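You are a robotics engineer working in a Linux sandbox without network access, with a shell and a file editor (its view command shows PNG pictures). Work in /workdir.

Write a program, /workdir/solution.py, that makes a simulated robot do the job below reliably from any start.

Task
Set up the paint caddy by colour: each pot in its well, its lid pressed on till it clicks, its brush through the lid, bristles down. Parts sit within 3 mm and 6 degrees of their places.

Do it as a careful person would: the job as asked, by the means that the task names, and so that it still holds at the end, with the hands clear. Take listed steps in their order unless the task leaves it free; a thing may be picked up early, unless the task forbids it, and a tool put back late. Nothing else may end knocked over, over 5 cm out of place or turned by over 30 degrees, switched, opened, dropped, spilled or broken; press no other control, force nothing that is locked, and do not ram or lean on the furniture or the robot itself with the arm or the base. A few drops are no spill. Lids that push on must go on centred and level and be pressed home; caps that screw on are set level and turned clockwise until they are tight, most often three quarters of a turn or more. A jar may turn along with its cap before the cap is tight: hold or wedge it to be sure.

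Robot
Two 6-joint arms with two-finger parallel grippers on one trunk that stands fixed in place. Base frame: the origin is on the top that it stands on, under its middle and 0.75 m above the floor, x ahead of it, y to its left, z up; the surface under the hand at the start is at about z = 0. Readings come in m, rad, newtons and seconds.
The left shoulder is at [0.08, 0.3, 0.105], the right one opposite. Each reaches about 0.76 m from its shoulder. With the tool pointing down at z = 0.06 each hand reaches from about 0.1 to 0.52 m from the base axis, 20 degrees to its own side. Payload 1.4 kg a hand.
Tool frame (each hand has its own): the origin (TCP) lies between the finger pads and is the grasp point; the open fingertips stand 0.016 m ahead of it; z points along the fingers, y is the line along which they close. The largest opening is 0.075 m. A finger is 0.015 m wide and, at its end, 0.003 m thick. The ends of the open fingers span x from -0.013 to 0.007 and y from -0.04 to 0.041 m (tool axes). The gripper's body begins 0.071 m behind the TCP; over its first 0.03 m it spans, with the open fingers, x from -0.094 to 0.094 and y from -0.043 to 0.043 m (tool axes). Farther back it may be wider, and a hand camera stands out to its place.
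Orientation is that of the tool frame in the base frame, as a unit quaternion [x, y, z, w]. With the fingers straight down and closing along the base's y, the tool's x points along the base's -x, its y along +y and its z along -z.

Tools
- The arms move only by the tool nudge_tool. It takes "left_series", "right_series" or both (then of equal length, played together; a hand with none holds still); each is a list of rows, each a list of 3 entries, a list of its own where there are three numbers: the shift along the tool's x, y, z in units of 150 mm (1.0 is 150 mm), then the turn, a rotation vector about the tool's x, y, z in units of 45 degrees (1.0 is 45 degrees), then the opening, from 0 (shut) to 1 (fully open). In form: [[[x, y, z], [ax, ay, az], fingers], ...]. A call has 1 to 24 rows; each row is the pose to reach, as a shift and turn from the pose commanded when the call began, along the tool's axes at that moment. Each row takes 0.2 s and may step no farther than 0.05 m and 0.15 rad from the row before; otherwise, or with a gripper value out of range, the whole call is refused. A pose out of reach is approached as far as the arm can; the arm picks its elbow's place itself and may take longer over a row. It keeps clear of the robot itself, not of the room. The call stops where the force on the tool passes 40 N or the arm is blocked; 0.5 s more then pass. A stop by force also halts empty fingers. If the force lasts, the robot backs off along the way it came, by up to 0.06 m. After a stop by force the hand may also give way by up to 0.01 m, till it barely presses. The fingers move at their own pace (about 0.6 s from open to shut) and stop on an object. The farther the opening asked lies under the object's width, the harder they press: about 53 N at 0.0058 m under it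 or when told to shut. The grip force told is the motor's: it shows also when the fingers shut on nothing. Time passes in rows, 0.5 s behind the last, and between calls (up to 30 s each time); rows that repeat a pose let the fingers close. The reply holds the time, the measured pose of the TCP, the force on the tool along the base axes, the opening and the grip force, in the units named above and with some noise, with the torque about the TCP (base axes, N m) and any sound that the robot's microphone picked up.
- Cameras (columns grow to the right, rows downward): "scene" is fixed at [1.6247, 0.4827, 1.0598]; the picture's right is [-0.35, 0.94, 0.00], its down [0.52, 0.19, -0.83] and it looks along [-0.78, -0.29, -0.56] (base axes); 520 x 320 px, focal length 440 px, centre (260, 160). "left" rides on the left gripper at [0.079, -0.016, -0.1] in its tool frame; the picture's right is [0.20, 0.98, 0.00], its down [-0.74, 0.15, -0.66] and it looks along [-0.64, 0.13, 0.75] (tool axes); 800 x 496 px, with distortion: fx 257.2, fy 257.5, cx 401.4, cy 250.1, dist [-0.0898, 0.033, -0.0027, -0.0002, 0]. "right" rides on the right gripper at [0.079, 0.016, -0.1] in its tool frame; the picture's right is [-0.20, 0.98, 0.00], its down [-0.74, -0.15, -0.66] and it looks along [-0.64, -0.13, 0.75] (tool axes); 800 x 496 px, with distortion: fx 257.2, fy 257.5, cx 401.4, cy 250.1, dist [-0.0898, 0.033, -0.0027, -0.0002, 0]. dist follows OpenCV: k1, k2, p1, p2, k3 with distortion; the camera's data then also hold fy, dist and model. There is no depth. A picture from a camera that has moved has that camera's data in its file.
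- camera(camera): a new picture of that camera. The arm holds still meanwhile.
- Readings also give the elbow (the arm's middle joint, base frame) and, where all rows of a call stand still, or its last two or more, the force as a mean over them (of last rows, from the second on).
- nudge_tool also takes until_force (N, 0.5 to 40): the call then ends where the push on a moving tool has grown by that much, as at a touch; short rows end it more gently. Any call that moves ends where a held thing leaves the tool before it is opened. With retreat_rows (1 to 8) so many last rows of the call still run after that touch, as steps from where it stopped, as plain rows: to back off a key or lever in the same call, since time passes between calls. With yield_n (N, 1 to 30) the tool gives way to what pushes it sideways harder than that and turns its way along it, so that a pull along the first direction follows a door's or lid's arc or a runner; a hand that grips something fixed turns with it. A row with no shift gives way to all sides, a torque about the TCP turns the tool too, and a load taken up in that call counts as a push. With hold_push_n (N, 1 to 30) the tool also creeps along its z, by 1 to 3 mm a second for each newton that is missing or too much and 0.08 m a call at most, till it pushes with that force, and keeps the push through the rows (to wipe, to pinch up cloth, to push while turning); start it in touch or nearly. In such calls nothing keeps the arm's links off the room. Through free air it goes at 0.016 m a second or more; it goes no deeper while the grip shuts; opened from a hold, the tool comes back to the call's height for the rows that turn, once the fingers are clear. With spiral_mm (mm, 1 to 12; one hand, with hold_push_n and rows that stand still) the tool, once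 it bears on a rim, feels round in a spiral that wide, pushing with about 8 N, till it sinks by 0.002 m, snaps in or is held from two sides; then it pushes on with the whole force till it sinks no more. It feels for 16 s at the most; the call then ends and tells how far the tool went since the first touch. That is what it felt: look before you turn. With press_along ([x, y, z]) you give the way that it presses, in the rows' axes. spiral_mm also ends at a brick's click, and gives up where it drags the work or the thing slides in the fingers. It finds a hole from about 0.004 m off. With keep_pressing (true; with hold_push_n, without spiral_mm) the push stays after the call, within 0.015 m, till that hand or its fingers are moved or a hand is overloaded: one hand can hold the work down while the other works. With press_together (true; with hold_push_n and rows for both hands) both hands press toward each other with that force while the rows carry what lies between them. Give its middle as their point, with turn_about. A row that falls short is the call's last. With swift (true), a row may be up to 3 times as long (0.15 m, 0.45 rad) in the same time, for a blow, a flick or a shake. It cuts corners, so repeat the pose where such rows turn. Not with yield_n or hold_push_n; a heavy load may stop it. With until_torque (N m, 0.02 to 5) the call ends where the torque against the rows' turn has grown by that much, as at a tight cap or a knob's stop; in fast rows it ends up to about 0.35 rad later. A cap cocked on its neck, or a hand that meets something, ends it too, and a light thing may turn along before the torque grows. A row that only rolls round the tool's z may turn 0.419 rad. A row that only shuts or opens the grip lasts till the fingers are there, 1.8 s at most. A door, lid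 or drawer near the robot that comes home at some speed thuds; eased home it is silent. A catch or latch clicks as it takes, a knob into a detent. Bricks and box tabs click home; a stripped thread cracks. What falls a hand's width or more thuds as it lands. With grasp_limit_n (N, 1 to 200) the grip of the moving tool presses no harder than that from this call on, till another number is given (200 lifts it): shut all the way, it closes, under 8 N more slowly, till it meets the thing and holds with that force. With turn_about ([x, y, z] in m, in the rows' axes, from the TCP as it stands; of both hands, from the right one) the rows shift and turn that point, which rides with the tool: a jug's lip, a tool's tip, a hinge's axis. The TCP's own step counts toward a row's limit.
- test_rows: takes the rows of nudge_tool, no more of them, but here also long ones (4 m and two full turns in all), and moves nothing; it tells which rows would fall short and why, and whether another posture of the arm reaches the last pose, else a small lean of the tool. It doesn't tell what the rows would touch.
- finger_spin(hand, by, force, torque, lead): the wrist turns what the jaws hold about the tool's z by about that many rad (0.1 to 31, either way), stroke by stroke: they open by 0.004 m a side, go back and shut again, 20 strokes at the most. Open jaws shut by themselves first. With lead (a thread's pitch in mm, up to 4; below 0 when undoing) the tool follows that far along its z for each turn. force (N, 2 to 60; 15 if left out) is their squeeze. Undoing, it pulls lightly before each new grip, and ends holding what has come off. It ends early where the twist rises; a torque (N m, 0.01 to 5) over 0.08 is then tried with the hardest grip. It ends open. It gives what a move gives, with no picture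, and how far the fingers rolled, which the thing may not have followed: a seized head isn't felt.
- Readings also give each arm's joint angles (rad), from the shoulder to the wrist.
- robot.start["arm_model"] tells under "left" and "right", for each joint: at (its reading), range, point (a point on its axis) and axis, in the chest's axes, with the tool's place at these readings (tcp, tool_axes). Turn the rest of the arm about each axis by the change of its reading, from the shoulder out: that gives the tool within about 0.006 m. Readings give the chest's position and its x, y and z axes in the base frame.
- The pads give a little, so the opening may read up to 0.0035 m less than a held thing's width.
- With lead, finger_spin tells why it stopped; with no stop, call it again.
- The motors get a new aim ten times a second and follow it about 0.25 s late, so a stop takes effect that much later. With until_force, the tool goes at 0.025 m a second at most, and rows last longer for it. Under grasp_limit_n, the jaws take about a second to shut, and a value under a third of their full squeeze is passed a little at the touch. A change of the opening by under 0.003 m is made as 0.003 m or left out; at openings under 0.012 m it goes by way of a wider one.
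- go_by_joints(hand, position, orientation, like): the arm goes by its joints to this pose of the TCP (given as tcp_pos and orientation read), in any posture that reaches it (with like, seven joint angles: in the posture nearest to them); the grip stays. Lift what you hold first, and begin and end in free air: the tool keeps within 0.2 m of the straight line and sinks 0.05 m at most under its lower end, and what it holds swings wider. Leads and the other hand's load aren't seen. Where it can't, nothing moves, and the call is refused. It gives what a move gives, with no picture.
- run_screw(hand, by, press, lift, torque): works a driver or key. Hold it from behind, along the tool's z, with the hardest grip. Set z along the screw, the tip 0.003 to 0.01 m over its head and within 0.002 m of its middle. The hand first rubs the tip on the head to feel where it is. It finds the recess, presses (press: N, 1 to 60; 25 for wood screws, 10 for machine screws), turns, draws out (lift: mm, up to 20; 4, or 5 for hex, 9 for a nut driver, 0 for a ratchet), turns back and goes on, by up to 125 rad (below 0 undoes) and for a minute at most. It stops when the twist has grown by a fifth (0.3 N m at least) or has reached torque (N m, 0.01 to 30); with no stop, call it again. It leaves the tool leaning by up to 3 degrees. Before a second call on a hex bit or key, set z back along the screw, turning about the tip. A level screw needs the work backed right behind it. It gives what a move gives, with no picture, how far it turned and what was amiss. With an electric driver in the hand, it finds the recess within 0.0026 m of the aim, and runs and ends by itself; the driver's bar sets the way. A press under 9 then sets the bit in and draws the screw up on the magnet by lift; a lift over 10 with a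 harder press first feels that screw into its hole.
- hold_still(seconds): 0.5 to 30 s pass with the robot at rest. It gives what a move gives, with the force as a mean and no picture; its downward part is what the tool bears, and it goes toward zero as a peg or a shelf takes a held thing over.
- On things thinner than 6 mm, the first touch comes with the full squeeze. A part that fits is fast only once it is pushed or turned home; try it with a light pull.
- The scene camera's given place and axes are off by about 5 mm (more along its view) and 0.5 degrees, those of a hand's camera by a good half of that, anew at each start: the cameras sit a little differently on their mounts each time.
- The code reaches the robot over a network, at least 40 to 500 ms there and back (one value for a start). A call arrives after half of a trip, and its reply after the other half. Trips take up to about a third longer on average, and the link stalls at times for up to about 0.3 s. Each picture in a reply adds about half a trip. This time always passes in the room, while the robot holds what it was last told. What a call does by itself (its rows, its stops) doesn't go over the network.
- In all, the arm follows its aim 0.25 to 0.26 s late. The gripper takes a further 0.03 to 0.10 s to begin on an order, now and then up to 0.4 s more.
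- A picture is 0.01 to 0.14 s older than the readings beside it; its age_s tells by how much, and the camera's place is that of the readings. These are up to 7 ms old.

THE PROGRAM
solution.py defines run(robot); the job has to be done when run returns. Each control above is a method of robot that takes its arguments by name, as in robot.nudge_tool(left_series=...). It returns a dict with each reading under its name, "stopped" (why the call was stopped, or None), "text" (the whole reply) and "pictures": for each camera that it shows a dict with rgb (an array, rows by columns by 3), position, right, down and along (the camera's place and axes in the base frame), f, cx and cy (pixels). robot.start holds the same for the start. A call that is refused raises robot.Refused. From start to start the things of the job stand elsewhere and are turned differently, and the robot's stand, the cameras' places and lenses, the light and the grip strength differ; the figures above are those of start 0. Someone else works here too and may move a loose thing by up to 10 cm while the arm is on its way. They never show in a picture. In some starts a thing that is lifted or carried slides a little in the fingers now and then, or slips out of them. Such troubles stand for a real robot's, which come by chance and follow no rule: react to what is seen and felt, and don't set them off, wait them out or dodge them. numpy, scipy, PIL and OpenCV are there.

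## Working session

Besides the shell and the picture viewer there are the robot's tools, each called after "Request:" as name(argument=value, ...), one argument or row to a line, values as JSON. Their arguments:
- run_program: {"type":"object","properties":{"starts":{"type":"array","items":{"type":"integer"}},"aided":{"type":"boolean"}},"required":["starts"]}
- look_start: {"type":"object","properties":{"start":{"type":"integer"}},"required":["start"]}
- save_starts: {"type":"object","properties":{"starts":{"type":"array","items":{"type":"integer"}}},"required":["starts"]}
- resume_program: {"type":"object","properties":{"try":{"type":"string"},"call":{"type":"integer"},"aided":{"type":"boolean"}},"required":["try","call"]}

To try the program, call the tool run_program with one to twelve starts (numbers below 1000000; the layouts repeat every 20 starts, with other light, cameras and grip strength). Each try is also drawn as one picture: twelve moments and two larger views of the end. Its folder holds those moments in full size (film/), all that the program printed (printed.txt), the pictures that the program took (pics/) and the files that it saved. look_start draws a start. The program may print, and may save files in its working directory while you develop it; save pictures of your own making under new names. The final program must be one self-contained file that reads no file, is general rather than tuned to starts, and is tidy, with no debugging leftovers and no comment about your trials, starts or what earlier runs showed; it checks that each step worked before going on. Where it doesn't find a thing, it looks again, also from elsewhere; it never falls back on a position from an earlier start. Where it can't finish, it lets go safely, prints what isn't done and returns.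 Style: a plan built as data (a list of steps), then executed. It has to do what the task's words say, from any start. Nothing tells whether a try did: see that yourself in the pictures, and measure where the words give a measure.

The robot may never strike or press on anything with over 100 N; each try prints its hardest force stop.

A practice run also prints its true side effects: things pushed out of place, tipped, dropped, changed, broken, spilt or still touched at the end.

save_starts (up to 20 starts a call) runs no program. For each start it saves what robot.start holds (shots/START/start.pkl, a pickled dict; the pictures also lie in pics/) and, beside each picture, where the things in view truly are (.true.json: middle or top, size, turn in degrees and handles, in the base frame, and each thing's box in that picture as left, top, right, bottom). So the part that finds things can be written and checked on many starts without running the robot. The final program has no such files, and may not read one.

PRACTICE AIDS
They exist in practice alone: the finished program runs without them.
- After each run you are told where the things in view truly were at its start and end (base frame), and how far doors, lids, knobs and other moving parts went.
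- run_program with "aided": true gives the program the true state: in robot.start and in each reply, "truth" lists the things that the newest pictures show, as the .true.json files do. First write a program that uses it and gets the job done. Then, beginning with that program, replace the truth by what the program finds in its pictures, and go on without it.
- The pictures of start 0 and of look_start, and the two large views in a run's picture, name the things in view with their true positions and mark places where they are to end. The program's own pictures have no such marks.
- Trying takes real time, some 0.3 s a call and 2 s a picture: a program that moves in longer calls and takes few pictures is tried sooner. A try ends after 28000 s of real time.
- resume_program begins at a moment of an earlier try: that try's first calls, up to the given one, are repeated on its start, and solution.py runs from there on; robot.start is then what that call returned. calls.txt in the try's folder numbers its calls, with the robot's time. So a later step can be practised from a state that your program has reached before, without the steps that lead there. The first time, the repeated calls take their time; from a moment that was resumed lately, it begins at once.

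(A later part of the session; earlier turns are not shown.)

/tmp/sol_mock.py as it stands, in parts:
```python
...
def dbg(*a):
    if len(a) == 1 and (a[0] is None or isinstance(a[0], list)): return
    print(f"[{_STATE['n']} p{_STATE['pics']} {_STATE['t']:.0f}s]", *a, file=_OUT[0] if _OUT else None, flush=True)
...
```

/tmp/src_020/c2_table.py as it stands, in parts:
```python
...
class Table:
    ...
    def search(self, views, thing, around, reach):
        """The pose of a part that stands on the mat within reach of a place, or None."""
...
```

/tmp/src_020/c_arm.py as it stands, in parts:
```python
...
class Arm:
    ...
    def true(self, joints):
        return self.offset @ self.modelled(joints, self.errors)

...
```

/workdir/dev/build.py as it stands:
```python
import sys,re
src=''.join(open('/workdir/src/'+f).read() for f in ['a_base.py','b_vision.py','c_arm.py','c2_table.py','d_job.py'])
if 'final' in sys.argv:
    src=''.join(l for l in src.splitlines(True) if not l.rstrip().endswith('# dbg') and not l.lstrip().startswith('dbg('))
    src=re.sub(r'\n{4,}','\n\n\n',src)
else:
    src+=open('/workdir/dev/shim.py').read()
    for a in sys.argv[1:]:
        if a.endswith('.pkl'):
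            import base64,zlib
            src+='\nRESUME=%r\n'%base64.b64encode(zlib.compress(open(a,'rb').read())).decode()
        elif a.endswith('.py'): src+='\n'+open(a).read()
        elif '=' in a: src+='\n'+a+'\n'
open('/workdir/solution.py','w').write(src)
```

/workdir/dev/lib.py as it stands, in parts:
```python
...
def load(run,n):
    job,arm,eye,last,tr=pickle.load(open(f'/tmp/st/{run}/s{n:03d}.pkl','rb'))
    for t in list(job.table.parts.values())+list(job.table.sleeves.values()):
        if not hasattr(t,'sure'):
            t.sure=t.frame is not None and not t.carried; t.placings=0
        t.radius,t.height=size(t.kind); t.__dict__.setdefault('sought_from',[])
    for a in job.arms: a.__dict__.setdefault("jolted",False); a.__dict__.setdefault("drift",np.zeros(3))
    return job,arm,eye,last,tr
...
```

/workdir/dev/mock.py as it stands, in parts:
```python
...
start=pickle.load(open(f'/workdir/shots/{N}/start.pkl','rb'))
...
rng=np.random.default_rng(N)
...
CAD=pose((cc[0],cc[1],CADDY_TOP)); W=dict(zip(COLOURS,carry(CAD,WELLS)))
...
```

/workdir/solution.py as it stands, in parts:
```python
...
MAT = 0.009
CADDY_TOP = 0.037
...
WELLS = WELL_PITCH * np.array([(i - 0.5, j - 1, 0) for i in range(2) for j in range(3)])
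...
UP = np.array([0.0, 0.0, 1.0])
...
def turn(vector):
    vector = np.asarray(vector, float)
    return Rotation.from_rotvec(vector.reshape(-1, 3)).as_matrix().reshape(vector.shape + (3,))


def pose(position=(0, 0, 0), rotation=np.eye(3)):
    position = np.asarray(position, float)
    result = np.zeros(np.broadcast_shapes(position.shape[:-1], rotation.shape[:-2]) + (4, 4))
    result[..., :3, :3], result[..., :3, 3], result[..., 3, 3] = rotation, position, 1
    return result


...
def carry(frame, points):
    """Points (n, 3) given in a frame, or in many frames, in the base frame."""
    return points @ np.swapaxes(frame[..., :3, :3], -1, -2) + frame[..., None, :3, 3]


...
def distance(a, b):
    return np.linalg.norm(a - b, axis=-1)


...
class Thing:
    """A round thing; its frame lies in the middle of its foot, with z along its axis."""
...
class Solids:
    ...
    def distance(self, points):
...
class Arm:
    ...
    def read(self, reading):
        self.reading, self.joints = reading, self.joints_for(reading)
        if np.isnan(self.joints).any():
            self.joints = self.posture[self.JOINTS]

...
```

View /tmp/strip.png

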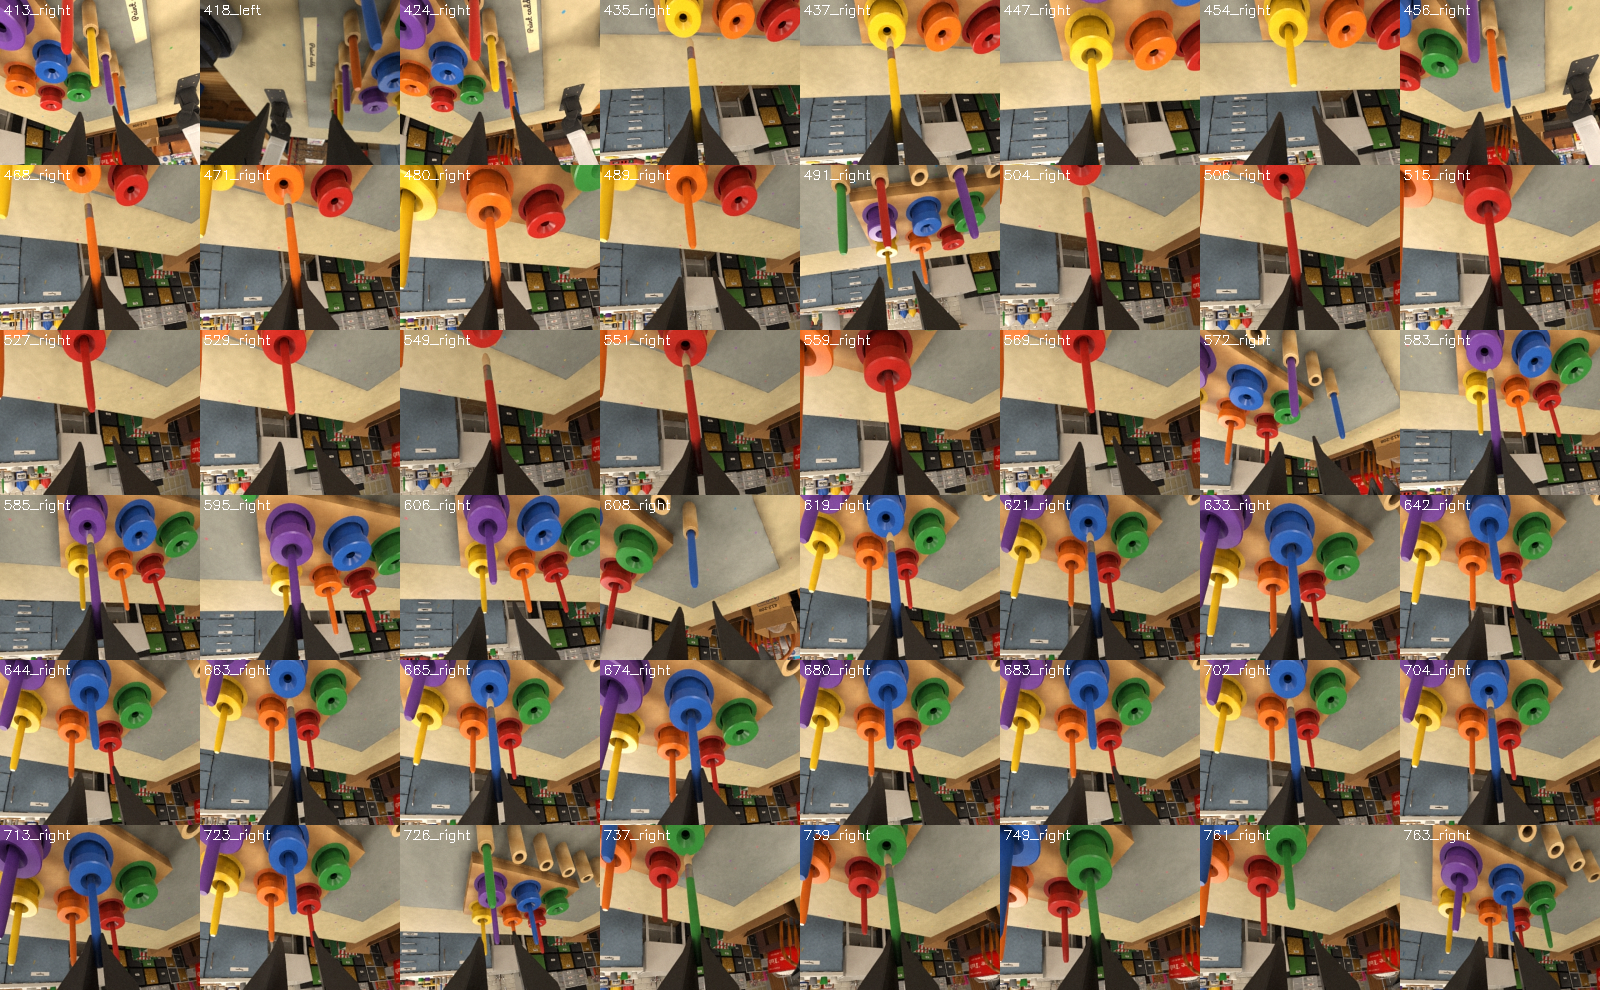

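```bash
cd /workdir && grep -H "the hel\|isn't in the fingers" runs/*/printed.txt | cut -c1-220; for f in $(grep -l "the hel\|isn't in the fingers" runs/*/printed.txt); do d=$(dirname $f); [ -f $d/dbg.txt ] && { echo "== $d"; grep -B6 -A3 "TROUBLE" $d/dbg.txt | grep -v "sink\|sight" | grep -B5 -A2 TROUBLE | cut -c1-150 | head -14; }; done
```

```text
runs/010_start11/printed.txt:[238 p38 373s] REPLY nudge_tool stopped in row 6 (right hand): the held thing left the tool; the commanded pose is now the measured one ['stopped in row 6 (right hand): the held thing left th
runs/010_start11/printed.txt:orange lid: the right arm was stopped: stopped in row 6 (right hand): the held thing left the tool; the commanded pose is now the measured one
runs/010_start18/printed.txt:[1268 p171 1682s] REPLY nudge_tool stopped in row 6 (left hand): the held thing left the tool; the commanded pose is now the measured one ['stopped in row 6 (left hand): the held thing left t
runs/010_start18/printed.txt:yellow lid: the left arm was stopped: stopped in row 6 (left hand): the held thing left the tool; the commanded pose is now the measured one
runs/013_start39/printed.txt:[314 p44 489s] REPLY nudge_tool stopped in row 6 (right hand): the held thing left the tool; the commanded pose is now the measured one ['stopped in row 6 (right hand): the held thing left th
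runs/013_start39/printed.txt:blue lid: the right arm was stopped: stopped in row 6 (right hand): the held thing left the tool; the commanded pose is now the measured one
runs/014_start30/printed.txt:red lid: it isn't in the fingers
runs/014_start30/printed.txt:red lid: it isn't in the fingers
runs/014_start30/printed.txt:red lid: it isn't in the fingers
runs/014_start58/printed.txt:[248 p46 385s] REPLY nudge_tool stopped in row 10 (left hand): the held thing left the tool; the commanded pose is now the measured one ['heard: thud', 'stopped in row 10 (left hand): the hel
runs/014_start58/printed.txt:blue lid: the left arm was stopped: stopped in row 10 (left hand): the held thing left the tool; the commanded pose is now the measured one
runs/016_start200/printed.txt:yellow pot: it isn't in the fingers
runs/016_start200/printed.txt:orange lid: the right arm was stopped: stopped in row 6 (right hand): the held thing left the tool; the commanded pose is now the measured one
runs/016_start200/printed.txt:blue lid: the right arm was stopped: stopped in row 6 (right hand): the held thing left the tool; the commanded pose is now the measured one
runs/016_start203/printed.txt:red pot: the left arm was stopped: stopped in row 6 (left hand): the held thing left the tool; the commanded pose is now the measured one
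runs/016_start215/printed.txt:yellow lid: the right arm was stopped: stopped in row 6 (right hand): the held thing left the tool; the commanded pose is now the measured one
runs/016_start218/printed.txt:red pot: the right arm was stopped: stopped in row 6 (right hand): the held thing left the tool; the commanded pose is now the measured one
== runs/016_start200
[49 p16 131s] gap 0.0
[49 p16 131s] CHECKPOINT 49
[49 p16 131s] TROUBLE None
[49 p16 131s] gap 0.0
[51 p16 134s] find yellow pot
[51 p16 134s] go left 2 [[467.0, 294.0, 94.0], [336.0, 280.0, 206.0]]
--
[245 p46 383s] gap 55.7
[246 p46 386s] REPLY nudge_tool stopped in row 6 (right hand): the held thing left the tool; the commanded pose is now the measured one ['stopped in r
[247 p46 386s] CHECKPOINT 247
[247 p46 386s] TROUBLE None
[247 p46 386s] gap 0.0
[249 p46 389s] find orange lid
[249 p46 389s] go right 2 [[453.0, -362.0, 149.0], [334.0, -361.0, 209.0]]
== runs/016_start203
[124 p26 256s] gap 48.8
[125 p26 258s] REPLY nudge_tool stopped in row 6 (left hand): the held thing left the tool; the commanded pose is now the measured one ['stopped in ro
[126 p26 259s] CHECKPOINT 126
[126 p26 259s] TROUBLE None
[126 p26 259s] gap 0.0
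[128 p26 262s] find red pot
== runs/016_start215
[172 p35 307s] CHECKPOINT 172
[172 p35 307s] choose green pot [366.7 148.4  12. ] ax[ 2.1 -9. ] left cost 7.3 tilt 20.0 yaw -30.0  [339.6   9.1  17. ]
[172 p35 307s] go left 3 [[336.0, -72.0, 112.0], [378.0, 24.0, 139.0], [365.0, 143.0, 114.0]]
[174 p36 314s] pick green pot [367.7 142.3   8.9] ax[-0.  0.] change [-158.1  -36.6   -0.    -0.7    1.2   -3. ] hand off [147.5  37.8 -13.7  -0.1  -4
[174 p36 314s] CHECKPOINT 174
[174 p36 314s] TROUBLE None
[175 p36 316s] choose green pot [367.7 142.3   8.9] ax[-0.  0.] left cost 7.2 tilt 15.0 yaw -22.0  [339.6   9.1  17. ]
[175 p36 316s] go left 2 [[364.0, 139.0, 160.0], [365.0, 143.0, 112.0]]
--
[213 p41 370s] gap 54.7
[214 p41 372s] REPLY nudge_tool stopped in row 6 (right hand): the held thing left the tool; the commanded pose is now the measured one ['stopped in r
[215 p41 373s] CHECKPOINT 215
[215 p41 373s] TROUBLE None
[215 p41 373s] gap 0.0
== runs/016_start218
[128 p27 214s] gap 48.3
[129 p27 216s] REPLY nudge_tool stopped in row 6 (right hand): the held thing left the tool; the commanded pose is now the measured one ['stopped in r
[130 p27 216s] CHECKPOINT 130
[130 p27 216s] TROUBLE None
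[130 p27 216s] gap 0.0
[132 p27 219s] find red pot
```

```bash
cd /workdir && grep -h "top \|placed .* brush\|drift\|check .* brush\|thread\|pause" runs/020_start338/dbg.txt | cut -c1-190 | head -40; cat dev/t_lean.py | head -70; ls /tmp/st | wc -l
```

```text
[418 p68 632s] thread green brush miss [-1.4 -1.1  0. ] lid [-0.2 -0.9]
[418 p68 632s] pause green brush [ 0.4 -0.4 21.9] ax[-0.2 -0.1] TRUE mid [305.  35. 117.] tilt 0 mine-true [-13.    4.9   0.5]
[424 p69 639s] top green brush [1.1 0.7 0. ] lid [-0.2 -0.9]
[424 p69 639s] check green brush [ 0.6 -0.4  0. ] ax[0. 0.] <61 s1.00 c0.79>
[424 p69 639s] drift [ 0.2 -0.2  0. ] meant [0.2 0.1 0.4] got [ 0.6 -0.4  0. ]
[424 p69 639s] placed green brush True home True TRUE mid [305.  36.  96.] tilt 0 mine-true [-13.4   3.4  -0.4]
[448 p73 669s] thread blue brush miss [-1.2 -2.1  0. ] lid [-0.5 -0.6]
[448 p73 669s] pause blue brush [-0.1 -0.  22. ] ax[-0.1 -0. ] TRUE mid [304. 125. 118.] tilt 0 mine-true [-13.3   4.2  -0.4]
[455 p74 677s] top blue brush [-0.   1.2  0. ] lid [-0.8 -0.5]
[455 p74 677s] check blue brush [-0.9  0.3  0. ] ax[0. 0.] <60 s1.00 c0.77>
[455 p74 677s] drift [-0.1 -0.1  0. ] meant [-0.3  0.2 -0.5] got [-0.9  0.3  0. ]
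[455 p74 677s] placed blue brush True home True TRUE mid [303. 125.  96.] tilt 0 mine-true [-13.7   3.1  -0.4]
[483 p78 711s] thread purple brush miss [ 0.  -1.3  0. ] lid [ 0.5 -0.8]
[483 p78 711s] pause purple brush [ 0.4  0.1 21.6] ax[ 0.2 -0.5] TRUE mid [306. 213. 116.] tilt 0 mine-true [-15.9   2.9   1.2]
[490 p79 718s] top purple brush [0.8 1.1 0. ] lid [ 0.5 -0.6]
[490 p79 718s] check purple brush [1.  0.2 0. ] ax[0. 0.] <59 s1.00 c0.77>
[490 p79 718s] drift [0.3 0.2 0. ] meant [ 0.2 -0.4  0.9] got [1.  0.2 0. ]
[490 p79 718s] placed purple brush True home True TRUE mid [305. 213.  96.] tilt 0 mine-true [-14.6   2.9  -0.4]
[515 p83 750s] thread red brush miss [-1.5 -1.9  0. ] lid [-0.  -1.2]
[515 p83 750s] pause red brush [ 0.4 -0.7 23.2] ax[-0.1  0. ] TRUE mid [217.  34. 116.] tilt 1 mine-true [-12.7   5.8   2.8]
[526 p84 762s] top red brush [-3.8  5.6  0. ] lid [ 0.1 -1.2]
[526 p84 762s] check red brush [ 0.8 -2.2  0.1] ax[-1.7  2.5] <61 s1.00 c0.79>
[526 p84 762s] drift [ 0.6 -0.5  0. ] meant [-0.2 -0.8  2. ] got [ 0.8 -2.2  0.1]
[526 p84 762s] placed red brush True home False TRUE mid [214.  38.  96.] tilt 3 mine-true [-12.5   2.1  -0.4]
[528 p85 765s] top red brush [-3.7  5.3  0. ] lid [ 0.2 -1.1]
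[528 p85 765s] check red brush [ 0.8 -2.   0.1] ax[-1.7  2.4] <62 s1.00 c0.79>
[558 p88 796s] thread red brush miss [-0.9 -1.   0. ] lid [-0.5 -0.9]
[558 p88 796s] pause red brush [-0.  -0.5 23.1] ax[0.  0.2] TRUE mid [214.  36. 119.] tilt 0 mine-true [-10.6   3.2  -0.2]
[566 p89 805s] top red brush [1.5 0.6 0. ] lid [-0.7 -0.3]
[566 p89 805s] check red brush [0.3 0.1 0. ] ax[0. 0.] <61 s1.00 c0.80>
[566 p89 805s] drift [ 0.6 -0.4  0. ] meant [-0.3  0.3  0.3] got [0.3 0.1 0. ]
[566 p89 805s] placed red brush True home True TRUE mid [215.  37.  96.] tilt 0 mine-true [-11.8   2.1  -0.4]
[590 p93 834s] thread orange brush miss [-1.3 -0.2  0. ] lid [0. 0.]
[590 p93 834s] pause orange brush [ 0.6 -0.  23.9] ax[0.  0.3] TRUE mid [217. 123. 117.] tilt 0 mine-true [-13.5   4.4   2.6]
[603 p94 848s] top orange brush [ 1.9 -1.3  0. ] lid [0. 0.]
[603 p94 848s] check orange brush [ 1.1 -0.7  0. ] ax[0. 0.] <58 s0.98 c0.77>
[603 p94 848s] drift [ 0.7 -0.3  0. ] meant [ 0.2 -0.5  1.8] got [ 1.1 -0.7  0. ]
[603 p94 848s] placed orange brush True home True TRUE mid [217. 123.  96.] tilt 0 mine-true [-13.7   3.2  -0.4]
[633 p98 883s] thread yellow brush miss [-0.5 -0.3  0. ] lid [ 1.1 -0.5]
[633 p98 883s] pause yellow brush [ 1.8 -0.3 22.6] ax[-0.5  0.2] TRUE mid [219. 212. 116.] tilt 0 mine-true [-16.5   2.9   2.2]
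exec(open('/workdir/dev/t_err.py').read().split("if __name__")[0])
for run in sys.argv[1:]:
   prev=None
   for n in range(11,count(run)+1):
    job,arm,eye,last,tr=load(run,n)
    was,prev=prev,arm.held and (arm.held.kind,arm.held.colour)
    if run=='13_30' and n in (65,66,68,70,79): was=('brush','purple')
    if arm.held or not was or was[0]!='brush': continue
    job,arm,v=state(run,n,'only'); T=job.table; t=T.parts[was]
    f,fit=T.locate(v,t,pose(T.seat(t))); T.record(t,f)
    x=min((x for x in tr if 'brush' in x['name']),key=lambda x:distance(np.array(x['centre']),t.middle))
    M=to_true(T); w=carry(M@T.caddy,WELLS)[T.layout.index(t.colour)]
    ends=np.outer([0,t.height],UP)
    print(run,n,t,v.anchored,fit,'lean %.1f true %d'%(lean(f),x['tilt']),'err',err(T,t,f,arm),'ends',mm(distance(carry(t.frame,ends),T.seat(t)+ends)),'true mid off %.1f'%mm(distance(w[:2],np.array(x['centre'][:2]))),'HOME' if T.home(t) else 'redo')
61
```

```bash
cd /workdir && cat > dev/t_meas.py <<'EOF'
import re,glob,sys,numpy as np
rows=[]
num=lambda s:np.array(s.split(),float)
for f in sorted(sum((glob.glob(f'/workdir/runs/{r}_start*/dbg.txt') for r in sys.argv[1:]),[])):
    st=int(re.search(r'start(\d+)',f).group(1)); lay=st%20
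    for l in open(f):
        m=re.search(r'top (\w+) brush \[(.*?)\] lid \[(.*?)\]',l)
        if m: top,lid=num(m[2])[:2],num(m[3])
        m=re.search(r'check (\w+) brush \[(.*?)\] ax\[(.*?)\]',l)
        if m: est,ax=num(m[2])[:2],num(m[3])
        m=re.search(r'placed (\w+) brush (\w+) home (\w+) TRUE mid \[(.*?)\] tilt (\d+)',l)
        if m:
            t=num(m[4])[:2]
            xs=np.array([216,304] if lay==18 else [346,434])
            ys=np.array([yc+d for yc in (-175,-125,-75,-25,25,125) for d in (-88,0,88)])
            w=np.array([xs[abs(xs-t[0]).argmin()],ys[abs(ys-t[1]).argmin()]])-(np.array([0.7,0.5]) if lay in(3,13,5) else 0)
            rows.append((st,m[1],*top,*lid,*(est+np.radians(ax)*75),*(t-w),int(m[5]),m[3]=='True'))
a=np.array([r[2:] for r in rows],float)
up=a[:,8]<=1
print(len(a),'upright',up.sum(),'home',a[:,9].sum())
e=a[:,4:6]-a[:,6:8]
print('err mean',e[up].mean(0).round(2),'sd',e[up].std(0).round(2))
m=np.linalg.norm(a[:,4:6],axis=1); t=np.linalg.norm(a[:,6:8],axis=1)
for th in (1.2,1.4,1.6,1.8,2,2.4): print(th,'accepted',(up&(m<th)).mean().round(2),'true max',t[up&(m<th)].max().round(1))
for k in (0,1):
    X=np.c_[a[up,k],a[up,2+k],np.ones(up.sum())]; c,res=np.linalg.lstsq(X,a[up,6+k],rcond=None)[:2]; print('xy'[k],c.round(2),np.sqrt(res/up.sum()).round(2))
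EOF
python3 dev/t_meas.py 020; python3 dev/t_meas.py 019
```

```text
44 upright 38 home 36.0
err mean [0.12 0.04] sd [0.66 0.63]
1.2 accepted 0.57 true max 2.2
1.4 accepted 0.7 true max 2.2
1.6 accepted 0.75 true max 2.2
1.8 accepted 0.77 true max 2.2
2 accepted 0.82 true max 2.2
2.4 accepted 0.84 true max 2.2
x [ 0.57  0.97 -0.05] [0.7]
y [ 0.71  0.79 -0.07] [0.61]
39 upright 34 home 35.0
err mean [-0.26 -0.04] sd [0.86 0.47]
1.2 accepted 0.38 true max 2.2
1.4 accepted 0.56 true max 2.2
1.6 accepted 0.74 true max 2.2
1.8 accepted 0.79 true max 2.2
2 accepted 0.82 true max 3.0
2.4 accepted 0.87 true max 3.2
x [0.09 0.94 0.71] [0.85]
y [0.69 0.71 0.09] [0.43]
```

```bash
cd /workdir && ls start0/pics shots/0 shots/0/pics 2>/dev/null | head -30; python3 - <<'EOF'
import json,glob
f=sorted(glob.glob('/workdir/shots/0/pics/*scene*true.json'))[0]
d=json.load(open(f))
d=d if isinstance(d,list) else d.get('things',d)
for x in d[:2]+d[-2:]: print(x)
print(len(d),{x['name'] for x in d})
EOF
```

```text
shots/0:
pics
start.pkl

shots/0/pics:
000_left.json
000_left.png
000_left.true.json
000_right.json
000_right.png
000_right.true.json
000_scene.json
000_scene.png
000_scene.true.json

start0/pics:
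000_left.json
000_left.png
000_right.json
000_right.png
000_scene.json
000_scene.png
{'name': 'non-spill pot', 'centre': [0.386, 0.325, 0.037], 'size': [0.05, 0.05, 0.056], 'yaw': -76.0, 'tilt': 0, 'foot_top_z': [0.009, 0.065], 'box': [332, 198, 348, 219]}
{'name': 'stubby brush', 'centre': [0.25, -0.1, 0.084], 'size': [0.011, 0.011, 0.15], 'yaw': 0.0, 'tilt': 0, 'foot_top_z': [0.009, 0.159], 'box': [243, 139, 246, 159]}
{'name': 'funnel lid', 'centre': [0.208, -0.299, 0.017], 'size': [0.057, 0.057, 0.016], 'yaw': 116.0, 'tilt': 0, 'foot_top_z': [0.009, 0.026], 'box': [199, 149, 213, 159]}
{'name': 'funnel lid', 'centre': [0.461, -0.23, 0.017], 'size': [0.057, 0.057, 0.016], 'yaw': 0.0, 'tilt': 0, 'foot_top_z': [0.009, 0.026], 'box': [185, 185, 200, 197]}
16 {'stubby brush', 'funnel lid', 'non-spill pot'}
```

View /workdir/start0/pics/000_scene.png

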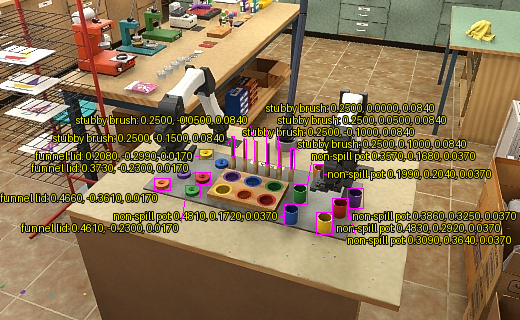

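```bash
cd /workdir && cat >> dev/t_meas.py <<'EOF'
for c in ('red','orange','yellow','green','blue','purple'):
    for l18 in (False,True):
        k=np.array([r[1]==c and (r[0]%20==18)==l18 for r in rows])&up
        if k.any(): print(c,'L18' if l18 else '   ',k.sum(),'est',a[k,4:6].mean(0).round(2),'true',a[k,6:8].mean(0).round(2),'err sd',e[k].std(0).round(2))
EOF
python3 dev/t_meas.py 019 020 | tail -12; grep -h "placed .* lid\|check .* lid" runs/020_start336/dbg.txt | cut -c1-150 | head -8
```

```text
red     8 est [1.04 0.8 ] true [0.62 0.62] err sd [0.54 0.33]
red L18 4 est [0.55 0.3 ] true [-0.5   0.25] err sd [0.35 0.22]
orange     8 est [-0.1  -0.99] true [ 0.12 -0.5 ] err sd [0.3 0.4]
orange L18 4 est [ 0.98 -0.2 ] true [ 1.25 -1.5 ] err sd [0.59 0.43]
yellow     8 est [ 0.18 -0.7 ] true [ 1.  -0.5] err sd [0.74 0.31]
yellow L18 5 est [ 0.22 -0.2 ] true [ 0.2 -0.6] err sd [0.55 0.39]
green     7 est [0.56 0.74] true [-0.29  0.71] err sd [0.69 0.49]
green L18 4 est [0.68 0.27] true [ 1.   -0.25] err sd [0.64 0.19]
blue     8 est [-0.24 -1.08] true [-0.12 -1.  ] err sd [0.3  0.32]
blue L18 4 est [1.   0.25] true [1.5  0.25] err sd [0.45 0.27]
purple     8 est [-0.38 -0.66] true [ 0.25 -0.12] err sd [0.72 0.36]
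purple L18 4 est [0.95 0.4 ] true [0.75 0.5 ] err sd [0.58 0.27]
[232 p41 338s] check yellow lid [0.3 0.3 0. ] ax[ 0. -0.] <41 s1.00 c0.59>
[232 p41 338s] placed yellow lid True home True TRUE mid [ 434. -162.   69.] tilt 0 mine-true [-14.5  -3.7  -0.3]
[261 p45 377s] check orange lid [ 1.  -0.3  0. ] ax[-0. -0.] <41 s1.00 c0.59>
[261 p45 377s] placed orange lid True home True TRUE mid [435. -76.  69.] tilt 0 mine-true [-13.4  -3.   -0.3]
[290 p49 418s] check red lid [0.9 1.7 0. ] ax[-0. -0.] <42 s1.00 c0.60>
[290 p49 418s] placed red lid True home True TRUE mid [435.  14.  69.] tilt 0 mine-true [-12.5  -3.   -0.3]
[370 p61 510s] check purple lid [ 0.5 -1.   0. ] ax[ 0. -0.] <39 s0.97 c0.57>
[370 p61 510s] placed purple lid True home True TRUE mid [ 434. -162.   69.] tilt 0 mine-true [-102.1   -4.4   -0.3]
```

```bash
cd /workdir && ls dev; cat dev/mocks.sh; wc -l dev/mock*.py; cat dev/mock.py
```

```text
build.py
cal1.py
cal2.pkl
cal2.py
cal3.py
ed.py
ends.py
ends015.py
geo.py
kin.py
lag.py
lib.py
lint.py
mock.py
mocks.sh
mount.py
mount2.py
replay.py
shim.py
show.py
stiff.py
strip.py
sum.sh
t_arm.py
t_bias.py
t_bias2.py
t_budget.py
t_chain.py
t_err.py
t_false.py
t_final.py
t_fit.py
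t_held.py
t_held2.py
t_held3.py
t_held4.py
t_held5.py
t_lean.py
t_lid.py
t_map.py
t_meas.py
t_o.py
t_ov.py
t_ov2.py
t_pick.py
t_plan.py
t_reg.py
t_release.py
t_seat.py
t_seat2.py
t_self.py
t_self2.py
t_shape.py
t_sheen.py
t_slide.py
t_spot.py
t_stage.py
t_survey.py
t_tip.py
t_tip2.py
t_trace.py
t_verify.py
t_vis.py
t_wells.py
t_y.py
t_y2.py
v.py
x_lid.py
x_self.py
#!/bin/bash
# mocks.sh N N ...: mock runs, two at a time -> /tmp/m/N.txt
cp /workdir/solution.py /tmp/sol_mock.py; mkdir -p /tmp/m
printf '%s\n' "$@" | xargs -P2 -I{} sh -c 'OMP_NUM_THREADS=1 SOL=/tmp/sol_mock.py timeout 400 python3 /workdir/dev/mock.py {} > /tmp/m/{}.txt 2>&1'
for n in "$@"; do echo "$n: $(grep -c relay /tmp/m/$n.txt) relays, $(grep -c 'MOCK HIT' /tmp/m/$n.txt) hits, $(grep -c TROUBLE /tmp/m/$n.txt) troubles, maxcost $(grep -o 'cost [0-9.inf]*' /tmp/m/$n.txt | cut -c6- | sort -g | tail -1) $(grep 'MOCK END' /tmp/m/$n.txt | cut -c1-120)"; done
129 dev/mock.py
"""mock.py LAYOUT [events...]: run solution.py on a kinematic toy robot (logic test only). events: drop:KIND:COLOUR:POSE  move:KIND:COLOUR  slide:KIND:COLOUR"""
import sys,pickle,json,glob,os,time,numpy as np,cv2,shutil
G={}; exec(compile(open(os.environ.get('SOL','/workdir/solution.py')).read(),'/workdir/solution.py','exec'),G); globals().update({k:v for k,v in G.items() if not k.startswith('__')})
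N=int(sys.argv[1]); EV=[a.split(':') for a in sys.argv[2:] if ':' in a]
start=pickle.load(open(f'/workdir/shots/{N}/start.pkl','rb'))
tr=json.load(open(glob.glob(f'/workdir/shots/{N}/pics/*scene*.true.json')[0])); tr=tr['things'] if 'things' in tr else tr
RGB=dict(red=(190,35,35),orange=(235,110,30),yellow=(240,195,35),green=(45,130,50),blue=(40,85,170),purple=(110,50,150))
rng=np.random.default_rng(N)
cad=[t for t in tr if 'caddy' in t['name']]
by=[t['centre'][1] for t in tr if 'brush' in t['name']]
cc=cad[0]['centre'] if cad else [.39 if [t for t in tr if "brush" in t["name"]][0]["centre"][0]<.3 else .26,np.mean(by),0]
CAD=pose((cc[0],cc[1],CADDY_TOP)); W=dict(zip(COLOURS,carry(CAD,WELLS)))
things=[]
for kind in KINDS:
    cs=[t['centre'] for t in tr if kind in t['name']]
    k=0
    while len(cs)<6:
        k+=1; c=np.mean(cs,0)+np.r_[rng.uniform(-.13,.13,2),0]*(1+k/1000)
        if min(distance(c[:2],np.array(t['centre'][:2])) for t in tr+[{'centre':x} for x in cs])>.08-k*1e-5 and abs(c[1]-cc[1])>.19 and .17<c[0]<.49: cs.append(c)
    things+=[Thing(kind,col,pose((c[0],c[1],MAT))) for col,c in zip(rng.permutation(COLOURS),cs)]
SL=[t.frame.copy() for t in things if t.kind=='brush']
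get=lambda k,c:[t for t in things if t.kind==k and t.colour==c][0]
class Robot:
    replay=True
    class Refused(Exception): pass
    def __init__(s):
        s.start=start; s.t=0; s.a={n:Arm(s,n) for n in ('left','right')}; s.np=0
        for a in s.a.values(): a.cmd=a.reading.copy(); a.pos=a.reading.copy(); a.gap=.075; a.f=0; a.load=None; a.worst=1
    def reply(s,text='',stopped=None):
        r=dict(stopped=stopped,text=text,time=s.t,pictures={},heard='snap' if 'snap' in text else None)
        for n,a in s.a.items():
            r.update({n+'_tcp_pos':a.pos[:3,3].tolist(),n+'_orientation':Rotation.from_matrix(a.pos[:3,:3]).as_quat().tolist(),n+'_finger_gap':a.gap,n+'_ft_force':[0,0,a.f],n+'_joint angles':np.insert(a.joints_for(a.pos),2,0).tolist(),n+'_grasp_force':53. if a.load else 0.})
        return r
    def support(s,t):
        foot=t.frame[:3,3]
        if lean(t.frame)>20: return -1
        for c,w in W.items():
            d=distance(foot[:2],w[:2]); pot=get('pot',c); inw=distance(pot.frame[:2,3],w[:2])<.003 and pot is not t
            if t.kind=='pot' and d<.002: return SEAT['pot']
            if t.kind=='lid' and inw and d<.05:
                return (SEAT['lid']+(0 if getattr(t,'clicked',0) else .002)) if distance(foot[:2],pot.frame[:2,3])<.0015 else MOUTH['lid']
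            if t.kind=='brush' and inw and d<.03: return SEAT['brush'] if d<.008 else MOUTH['brush']
        return CADDY_TOP if (np.abs(foot[:2]-CAD[:2,3])<CADDY_HALF[:2]).all() else MAT
    def go_by_joints(s,hand,position,orientation,like):
        a=s.a[hand]; a.cmd=pose(position,Rotation.from_quat(orientation).as_matrix()); a.pos=a.cmd.copy(); s.t+=1; return s.reply()
    def hold_still(s,seconds): s.t+=seconds; return s.reply()
    def nudge_tool(s,**kw):
        (key,rows),=kw.items(); a=s.a[key.split('_')[0]]; base=a.cmd; text=''; assert 1<=len(rows)<=24
        s.t+=.7
        for sh,ro,g in rows:
            new=base@pose(np.array(sh)*.15,turn(np.array(ro)*np.pi/4)); st=step_to(new,a.cmd); s.t+=.2
            if np.linalg.norm(st[3:])>.05 or np.linalg.norm(st[:3])>.15 or not 0<=g<=1: raise s.Refused('row too long')
            q=a.joints_for(new)
            if not ((q>a.limits[:,0])&(q<a.limits[:,1])).all(): return s.reply('hand out of reach')
            if a.leeway(q[None],a.gap)[0]<-.003: print('MOCK HIT self'); return s.reply('hand out of reach')
            before=a.pos; a.cmd=new; a.pos=new.copy(); a.f=0
            if a.load:
                t=a.load; t.frame=a.pos@a.rel; sup=s.support(t); low=t.frame[2,3]
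                was=getattr(t,'rests',None); t.rests=None
                if was is not None and low<was+1e-4:
                    a.pos=before; t.frame=a.pos@a.rel; t.rests=was; a.f=800*(was-low)
                elif low<sup-1e-4 and sup>0:
                    a.f=800*(sup-low); a.pos=raised(before,sup-(before@a.rel)[2,3]) if sup-low>.008 else raised(a.pos,sup-low); t.frame=a.pos@a.rel; t.rests=sup
                if t.kind=='lid' and t.rests and .05<t.rests<.07 and a.f>14 and not getattr(t,'clicked',0):
                    t.clicked=1; t.rests-=.002; a.pos=raised(a.pos,-.002); t.frame=a.pos@a.rel; text='heard: snap'
                for e in list(EV):
                    if e[1:3]==[t.kind,t.colour] and t.frame[2,3]>a.lifted+.05:
                        if e[0]=='drop':
                            EV.remove(e); a.load=None; a.gap=0; m=t.middle*(1,1,0)+np.r_[rng.uniform(-.02,.02,2),0]; an=rng.uniform(0,6.3); ax=np.r_[np.cos(an),np.sin(an),0]
                            if t.kind=='brush': m=m+(-.045,0,0); ax=np.r_[0,np.sign(ax[0]),0]
                            t.frame={'up':pose(m+UP*MAT),'lying':standing(m-ax*t.height/2+UP*(MAT+t.radius),ax),'flipped':standing(m+UP*(MAT+t.height),-UP)}[e[3]]
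                            print('MOCK drop',t,desc(t.frame)); return s.reply(stopped='the held thing left the tool')
                        if e[0]=='slide':
                            EV.remove(e); a.rel=pose(PINCH)@pose((0,0,.003),turn([0,.15,0]))@pose(-PINCH)@a.rel; t.frame=a.pos@a.rel
            for e in list(EV):
                t=get(*e[1:3])
                if e[0]=='move' and distance(t.middle,a.pos[:3,3])<.13:
                    EV.remove(e)
                    for _ in range(200):
                        p=t.frame[:3,3]+np.r_[rng.uniform(-.07,.07,2),0]
                        if min(distance(p[:2],o.middle[:2]) for o in things if o is not t)>.065 and abs(p[1]-cc[1])>.17: t.frame=pose(p); print('MOCK move',t,mm(p)); break
            want=g*.075; a.gap=want if not a.load else max(want,a.gap)
            if a.load and want>2*a.load.radius:
                t=a.load; a.load=None; t.rests=None; sup=s.support(t); print('MOCK release',t,desc(t.frame),'above %.1f'%mm(t.frame[2,3]-sup))
                if lean(t.frame)<20: t.frame=pose((*t.frame[:2,3],sup))
            elif not a.load and want<.004:
                for t in things:
                    p=carry(inverse(t.frame)@a.pos,PINCH[None])[0]
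                    if np.hypot(*p[:2])<.011 and 0<p[2]<t.height+.003:
                        a.load=t; a.rel=inverse(a.pos)@t.frame; a.rel[1,3]-=carry(a.rel,UP[None]*p[2])[0,1]; a.gap=2*t.radius-.0015; a.lifted=t.frame[2,3]
            q=a.joints_for(a.pos)[None]; a.errors*=0
            sol=Solids([POLE,(raised(CAD,-CADDY_HALF[2]),CADDY_HALF,False)]+[t.solid() for t in things if t is not a.load and distance(t.middle,a.pos[:3,3])<.4 and not (a.gap<.004 and distance(t.middle,a.pos[:3,3])<.06)])
            c=a.clearance(q,a.gap,sol,MAT-.003)[0]
            if c<-.002: print('MOCK HIT',a.name,'%.1f'%mm(c),mm(a.pos[:3,3]))
        return s.reply(text)
    def camera(s,camera):
        a=s.a[camera]; p=dict(start['pictures'][camera]); eye=a.pos@a.mount; s.t+=.25; s.np+=1
        im=np.full((496,800,3),135,np.uint8); v=View.__new__(View); v.focal=np.array([p['f'],p['fy']]); v.centre=np.array([p['cx'],p['cy']]); v.distortion=p['dist']; v.eye=eye
        def poly(pts,col):
            loc=(pts-eye[:3,3])@eye[:3,:3]; ok=(loc[:,2]>.012)&(np.abs(loc[:,:2]).max(1)<2.6*loc[:,2])
            if ok.sum()>3:
                m=np.zeros((496*2,1600),np.uint8); cv2.fillConvexPoly(big,cv2.convexHull(np.rint((v.pixels(pts[ok])*2+.5)*16).astype(np.int32)),col,cv2.LINE_8,4)
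        big=np.full((992,1600,3),135,np.uint8)
        an=np.linspace(0,2*np.pi,48); circ=np.c_[np.cos(an),np.sin(an),0*an]
        def body(fr,prof,col):
            for (r0,h0),(r1,h1) in zip(prof,prof[1:]):
                n=max(1,int((h1-h0)/.015))
                for k in range(n): poly(carry(fr,np.vstack([circ*(r0+(r1-r0)*u/n)+UP*(h0+(h1-h0)*u/n) for u in (k,k+1)])),col)
        for c,w in W.items(): poly(w+circ*.0358,RGB[c])
        items=[(t.middle,t) for t in things]+[(f[:3,3]+UP*.03,f) for f in SL]
        for m,t in sorted(items,key=lambda i:-distance(i[0][:2],eye[:2,3])+i[0][2]*.05):
            if not isinstance(t,Thing): body(t,PROFILES['sleeve'],(190,170,150)); continue
            prof=PROFILES[t.kind]; z=t.frame[2,3]
            if t.kind=='brush' and z<.03 and lean(t.frame)<20: prof=[(.0052,(.069 if z<.012 else .077)-z)]+prof[1:]
            if t.kind=='pot' and .012<z<.03 and lean(t.frame)<20: prof=[(.025,.037-z),prof[-1]]
            body(t.frame,prof,RGB[t.colour])
        for h in FINGER_HULLS:
            for side in (-1,1): poly(carry(a.pos,(h+[0,a.gap/2,0])*[1,side,1]),(45,45,45))
        im=cv2.GaussianBlur(cv2.resize(big,(800,496),interpolation=cv2.INTER_AREA),(0,0),.6); im[380:,250:550]=(52,50,51)
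        cv2.imwrite(f'{s.np:03d}.png',im[...,::-1])
        p['rgb']=im; p.update(position=eye[:3,3],right=eye[:3,0],down=eye[:3,1],along=eye[:3,2]); return dict(stopped=None,text='',pictures={camera:p})
D=f'/tmp/mock{N}'; shutil.rmtree(D,ignore_errors=True); os.makedirs(D); os.chdir(D)
if 'ov' in sys.argv: os.makedirs('/tmp/ov',exist_ok=True); G['KEEP_DIR']='/tmp/ov'
r=Robot()
if 'prof' in sys.argv:
    import cProfile,pstats; cProfile.run('G["run"](r)','/tmp/prof'); pstats.Stats('/tmp/prof').sort_stats('cumtime').print_stats(50)
else: G['run'](r)
bad=[f'{t} {desc(pose(-np.r_[W[t.colour][:2],SEAT[t.kind]])@t.frame)}' for t in things if distance(t.frame[:3,3],np.r_[W[t.colour][:2],SEAT[t.kind]])>.003 or (t.kind=='lid' and not getattr(t,'clicked',0))]
print('MOCK END t=%.0f pics=%d'%(r.t,r.np),'bad:',len(bad),bad[:4])
```

```bash
cd /workdir && python3 - <<'EOF'
s=open('dev/mock.py').read()
s=s.replace("start=pickle.load(open(f'/workdir/shots/{N}/start.pkl','rb'))","start=pickle.load(open(f'/workdir/shots/{N%20}/start.pkl','rb'))")
s=s.replace("glob.glob(f'/workdir/shots/{N}/pics","glob.glob(f'/workdir/shots/{N%20}/pics")
s=s.replace("SL=[t.frame.copy()","""if N>=100:
    flip=N%2; yc=rng.choice([-.175,-.125,-.075,-.025,.025,.075,.125,.175]); xc=.325+(rng.choice([-.025,.025]) if N>=200 else 0)
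    M=pose((xc,yc,0),turn(UP*np.pi*flip)); CAD=M@pose((.065,0,CADDY_TOP)); cc=CAD[:3,3]
    W=dict(zip(['purple','blue','green','yellow','orange','red'],carry(CAD,WELLS)))
    pl={('brush',c):np.array([-.075,-.125+.05*i]) for i,c in enumerate(['green','red','yellow','purple','orange','blue'])}
    for c,(x,y) in dict(red=(.048,.29),orange=(-.04,.205),yellow=(.136,.29),green=(.048,.205),blue=(.136,.205),purple=(-.04,.29)).items(): pl['pot',c]=np.array([x,y])
    for c,(x,y) in dict(red=(.048,.205),orange=(.136,.29),yellow=(-.04,.29),green=(.136,.205),blue=(-.04,.205),purple=(.048,.29)).items(): pl['lid',c]=np.array([x,-y])
    for k in list(pl)[6:]:
        for _ in range(6):
            p=pl[k]+rng.uniform(-.1,.1,2); w=carry(M,np.r_[p,0][None])[0]
            if min(distance(p,q) for j,q in pl.items() if j!=k)>.066 and abs(p[1])>.178 and abs(p[1])<.39 and -.145<p[0]<.2 and min(np.hypot(w[0]-.06,abs(w[1])-.3),.3)>.12: pl[k]=p; break
    things=[Thing(k,c,pose(carry(M,np.r_[p,MAT][None])[0])) for (k,c),p in pl.items()]
    print('MOCK LAYOUT flip',flip,'xc',xc,'yc',yc)
SL=[t.frame.copy()""")
open('dev/mock.py','w').write(s)
s=open('dev/mocks.sh').read()
s=s.replace('echo "$n: ','echo "$n $(grep -o \'flip.*\' /tmp/m/$n.txt): ')
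open('dev/mocks.sh','w').write(s)
EOF
python3 - <<'EOF'
import json,glob,numpy as np
for n in range(20):
    tr={}
    for f in glob.glob(f'/workdir/shots/{n}/pics/*.true.json'):
        d=json.load(open(f)); d=d['things'] if 'things' in d else d
        for x in d: tr[tuple(x['centre'])]=x['name'].split()[-1]
    b=np.array([k for k,v in tr.items() if v=='brush']); yc=np.round((b[:,1].max()-.125)/.025)*.025; s=-1 if b[0,0]>.3 else 1
    o=np.array([(s*(k[0]-.325),s*(k[1]-yc)) for k,v in tr.items() if v!='brush'])
    print(n,'%.3f'%yc,'x %.3f %.3f'%(o[:,0].min(),o[:,0].max()),'|y| %.3f %.3f'%(abs(o[:,1]).min(),abs(o[:,1]).max()),'min gap %.3f'%min(np.linalg.norm(a-c) for i,a in enumerate(o) for c in o[:i] if np.linalg.norm(a-c)>.01),end=' | ' if n%2==0 else '\n')
EOF
python3 dev/build.py && time bash dev/mocks.sh 100 101 102 103 104 105 106 107; python3 dev/build.py final; md5sum solution.py
```

```text
0 -0.025 x -0.126 0.158 |y| 0.193 0.389 min gap 0.086 | 1 -0.075 x -0.072 0.187 |y| 0.184 0.364 min gap 0.066
2 0.025 x -0.117 0.151 |y| 0.180 0.364 min gap 0.072 | 3 -0.125 x -0.089 0.176 |y| 0.190 0.326 min gap 0.078
4 0.025 x -0.125 0.143 |y| 0.189 0.389 min gap 0.076 | 5 -0.175 x -0.139 0.170 |y| 0.154 0.340 min gap 0.076
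6 -0.075 x -0.095 0.192 |y| 0.181 0.358 min gap 0.080 | 7 -0.075 x -0.142 0.136 |y| 0.205 0.389 min gap 0.076
8 -0.075 x -0.140 0.170 |y| 0.190 0.363 min gap 0.085 | 9 -0.075 x -0.140 0.138 |y| 0.179 0.387 min gap 0.085
10 0.025 x -0.116 0.170 |y| 0.205 0.350 min gap 0.075 | 11 -0.075 x -0.129 0.191 |y| 0.205 0.356 min gap 0.078
12 -0.025 x -0.118 0.136 |y| 0.182 0.385 min gap 0.070 | 13 -0.125 x -0.133 0.164 |y| 0.182 0.380 min gap 0.088
14 -0.075 x -0.116 0.144 |y| 0.205 0.381 min gap 0.078 | 15 -0.075 x -0.124 0.159 |y| 0.169 0.377 min gap 0.069
16 -0.075 x -0.136 0.146 |y| 0.180 0.378 min gap 0.075 | 17 -0.075 x -0.133 0.171 |y| 0.205 0.375 min gap 0.088
18 0.125 x -0.046 0.200 |y| 0.185 0.313 min gap 0.074 | 19 -0.075 x -0.111 0.136 |y| 0.205 0.389 min gap 0.078
100 flip 0 xc 0.325 yc -0.025: 0 relays, 0 hits, 0 troubles, maxcost 11.4 MOCK END t=645 pics=95 bad: 0 []
101 flip 1 xc 0.325 yc -0.125: 0 relays, 2 hits, 0 troubles, maxcost 10.3 MOCK END t=643 pics=91 bad: 0 []
102 flip 0 xc 0.325 yc 0.025: 0 relays, 0 hits, 0 troubles, maxcost 11.2 MOCK END t=632 pics=92 bad: 0 []
103 flip 1 xc 0.325 yc -0.025: 0 relays, 0 hits, 0 troubles, maxcost 9.5 MOCK END t=646 pics=91 bad: 0 []
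104 flip 0 xc 0.325 yc 0.125: 0 relays, 0 hits, 0 troubles, maxcost 13.6 MOCK END t=640 pics=91 bad: 0 []
105 flip 1 xc 0.325 yc -0.025: 0 relays, 0 hits, 0 troubles, maxcost 9.5 MOCK END t=652 pics=91 bad: 0 []
106 flip 0 xc 0.325 yc -0.075: 0 relays, 0 hits, 1 troubles, maxcost 13.4 MOCK END t=833 pics=114 bad: 0 []
107 flip 1 xc 0.325 yc -0.175: 0 relays, 2 hits, 0 troubles, maxcost 9.4 MOCK END t=613 pics=92 bad: 0 []
2b510af20afb4d197208999025a0fcca  solution.py
real	4m55.632s
user	7m27.136s
sys	1m50.861s
```

```bash
cd /workdir && grep -B3 -A1 "MOCK HIT" /tmp/m/101.txt /tmp/m/107.txt | cut -c1-200; grep -B8 -A6 TROUBLE /tmp/m/106.txt | cut -c1-160
```

```text
/tmp/m/101.txt-MOCK LAYOUT flip 1 xc 0.325 yc -0.125
/tmp/m/101.txt:MOCK HIT right -4.1 [ 388.8 -220.5  140.6]
/tmp/m/101.txt:MOCK HIT right -3.6 [ 388.8 -220.5  154.5]
/tmp/m/101.txt-[4 p0 6s] go left 2 [[398.0, 296.0, 210.0], [344.0, 360.0, 210.0]]
--
/tmp/m/107.txt-MOCK LAYOUT flip 1 xc 0.325 yc -0.175
/tmp/m/107.txt:MOCK HIT right -4.5 [ 387.7 -220.1  140.5]
/tmp/m/107.txt:MOCK HIT right -3.5 [ 387.7 -220.1  154.4]
/tmp/m/107.txt-[4 p0 6s] go left 2 [[398.0, 294.0, 210.0], [344.0, 360.0, 210.0]]
[346 p62 451s]    sink 13.9 [ 0.  -0.  13.9] [-0.1  0.1 -0.3] [0 0 0]
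[347 p62 452s]    sink 9.9 [ 0.  -0.  10.6] [-0.1  0.  -0.3] [0.  0.  0.5]
[348 p62 453s]    sink 6.6 [ 0.  -0.  10.6] [-0.1  0.  -0.3] [0.  0.  3.7]
[349 p62 454s]    sink 6.6 [ 0.  -0.  10.6] [-0.1  0.  -0.3] [0.  0.  6.8]
[349 p62 454s] left 12.6 red lid BLOCKED
[349 p62 454s] gap 55.3
red lid: it doesn't go in
[350 p62 455s] CHECKPOINT 350
[350 p62 455s] TROUBLE None
[350 p62 455s] gap 55.3
[350 p62 455s] gap 55.3
[351 p62 456s] go right 2 [[433.0, 7.0, 141.0], [386.0, -272.0, 139.0]]
[352 p62 460s] gap 55.3
[353 p63 460s] sight right <264 s1.00 c0.50> off [ 0.4  0.2  0.1  0.1  0.3 -0.1]
[353 p63 460s] load red lid <54 s1.00 c0.77> swell -0.00 slip [ 0.1 -0.7 -0.  -0.  -0.   0. ]
```

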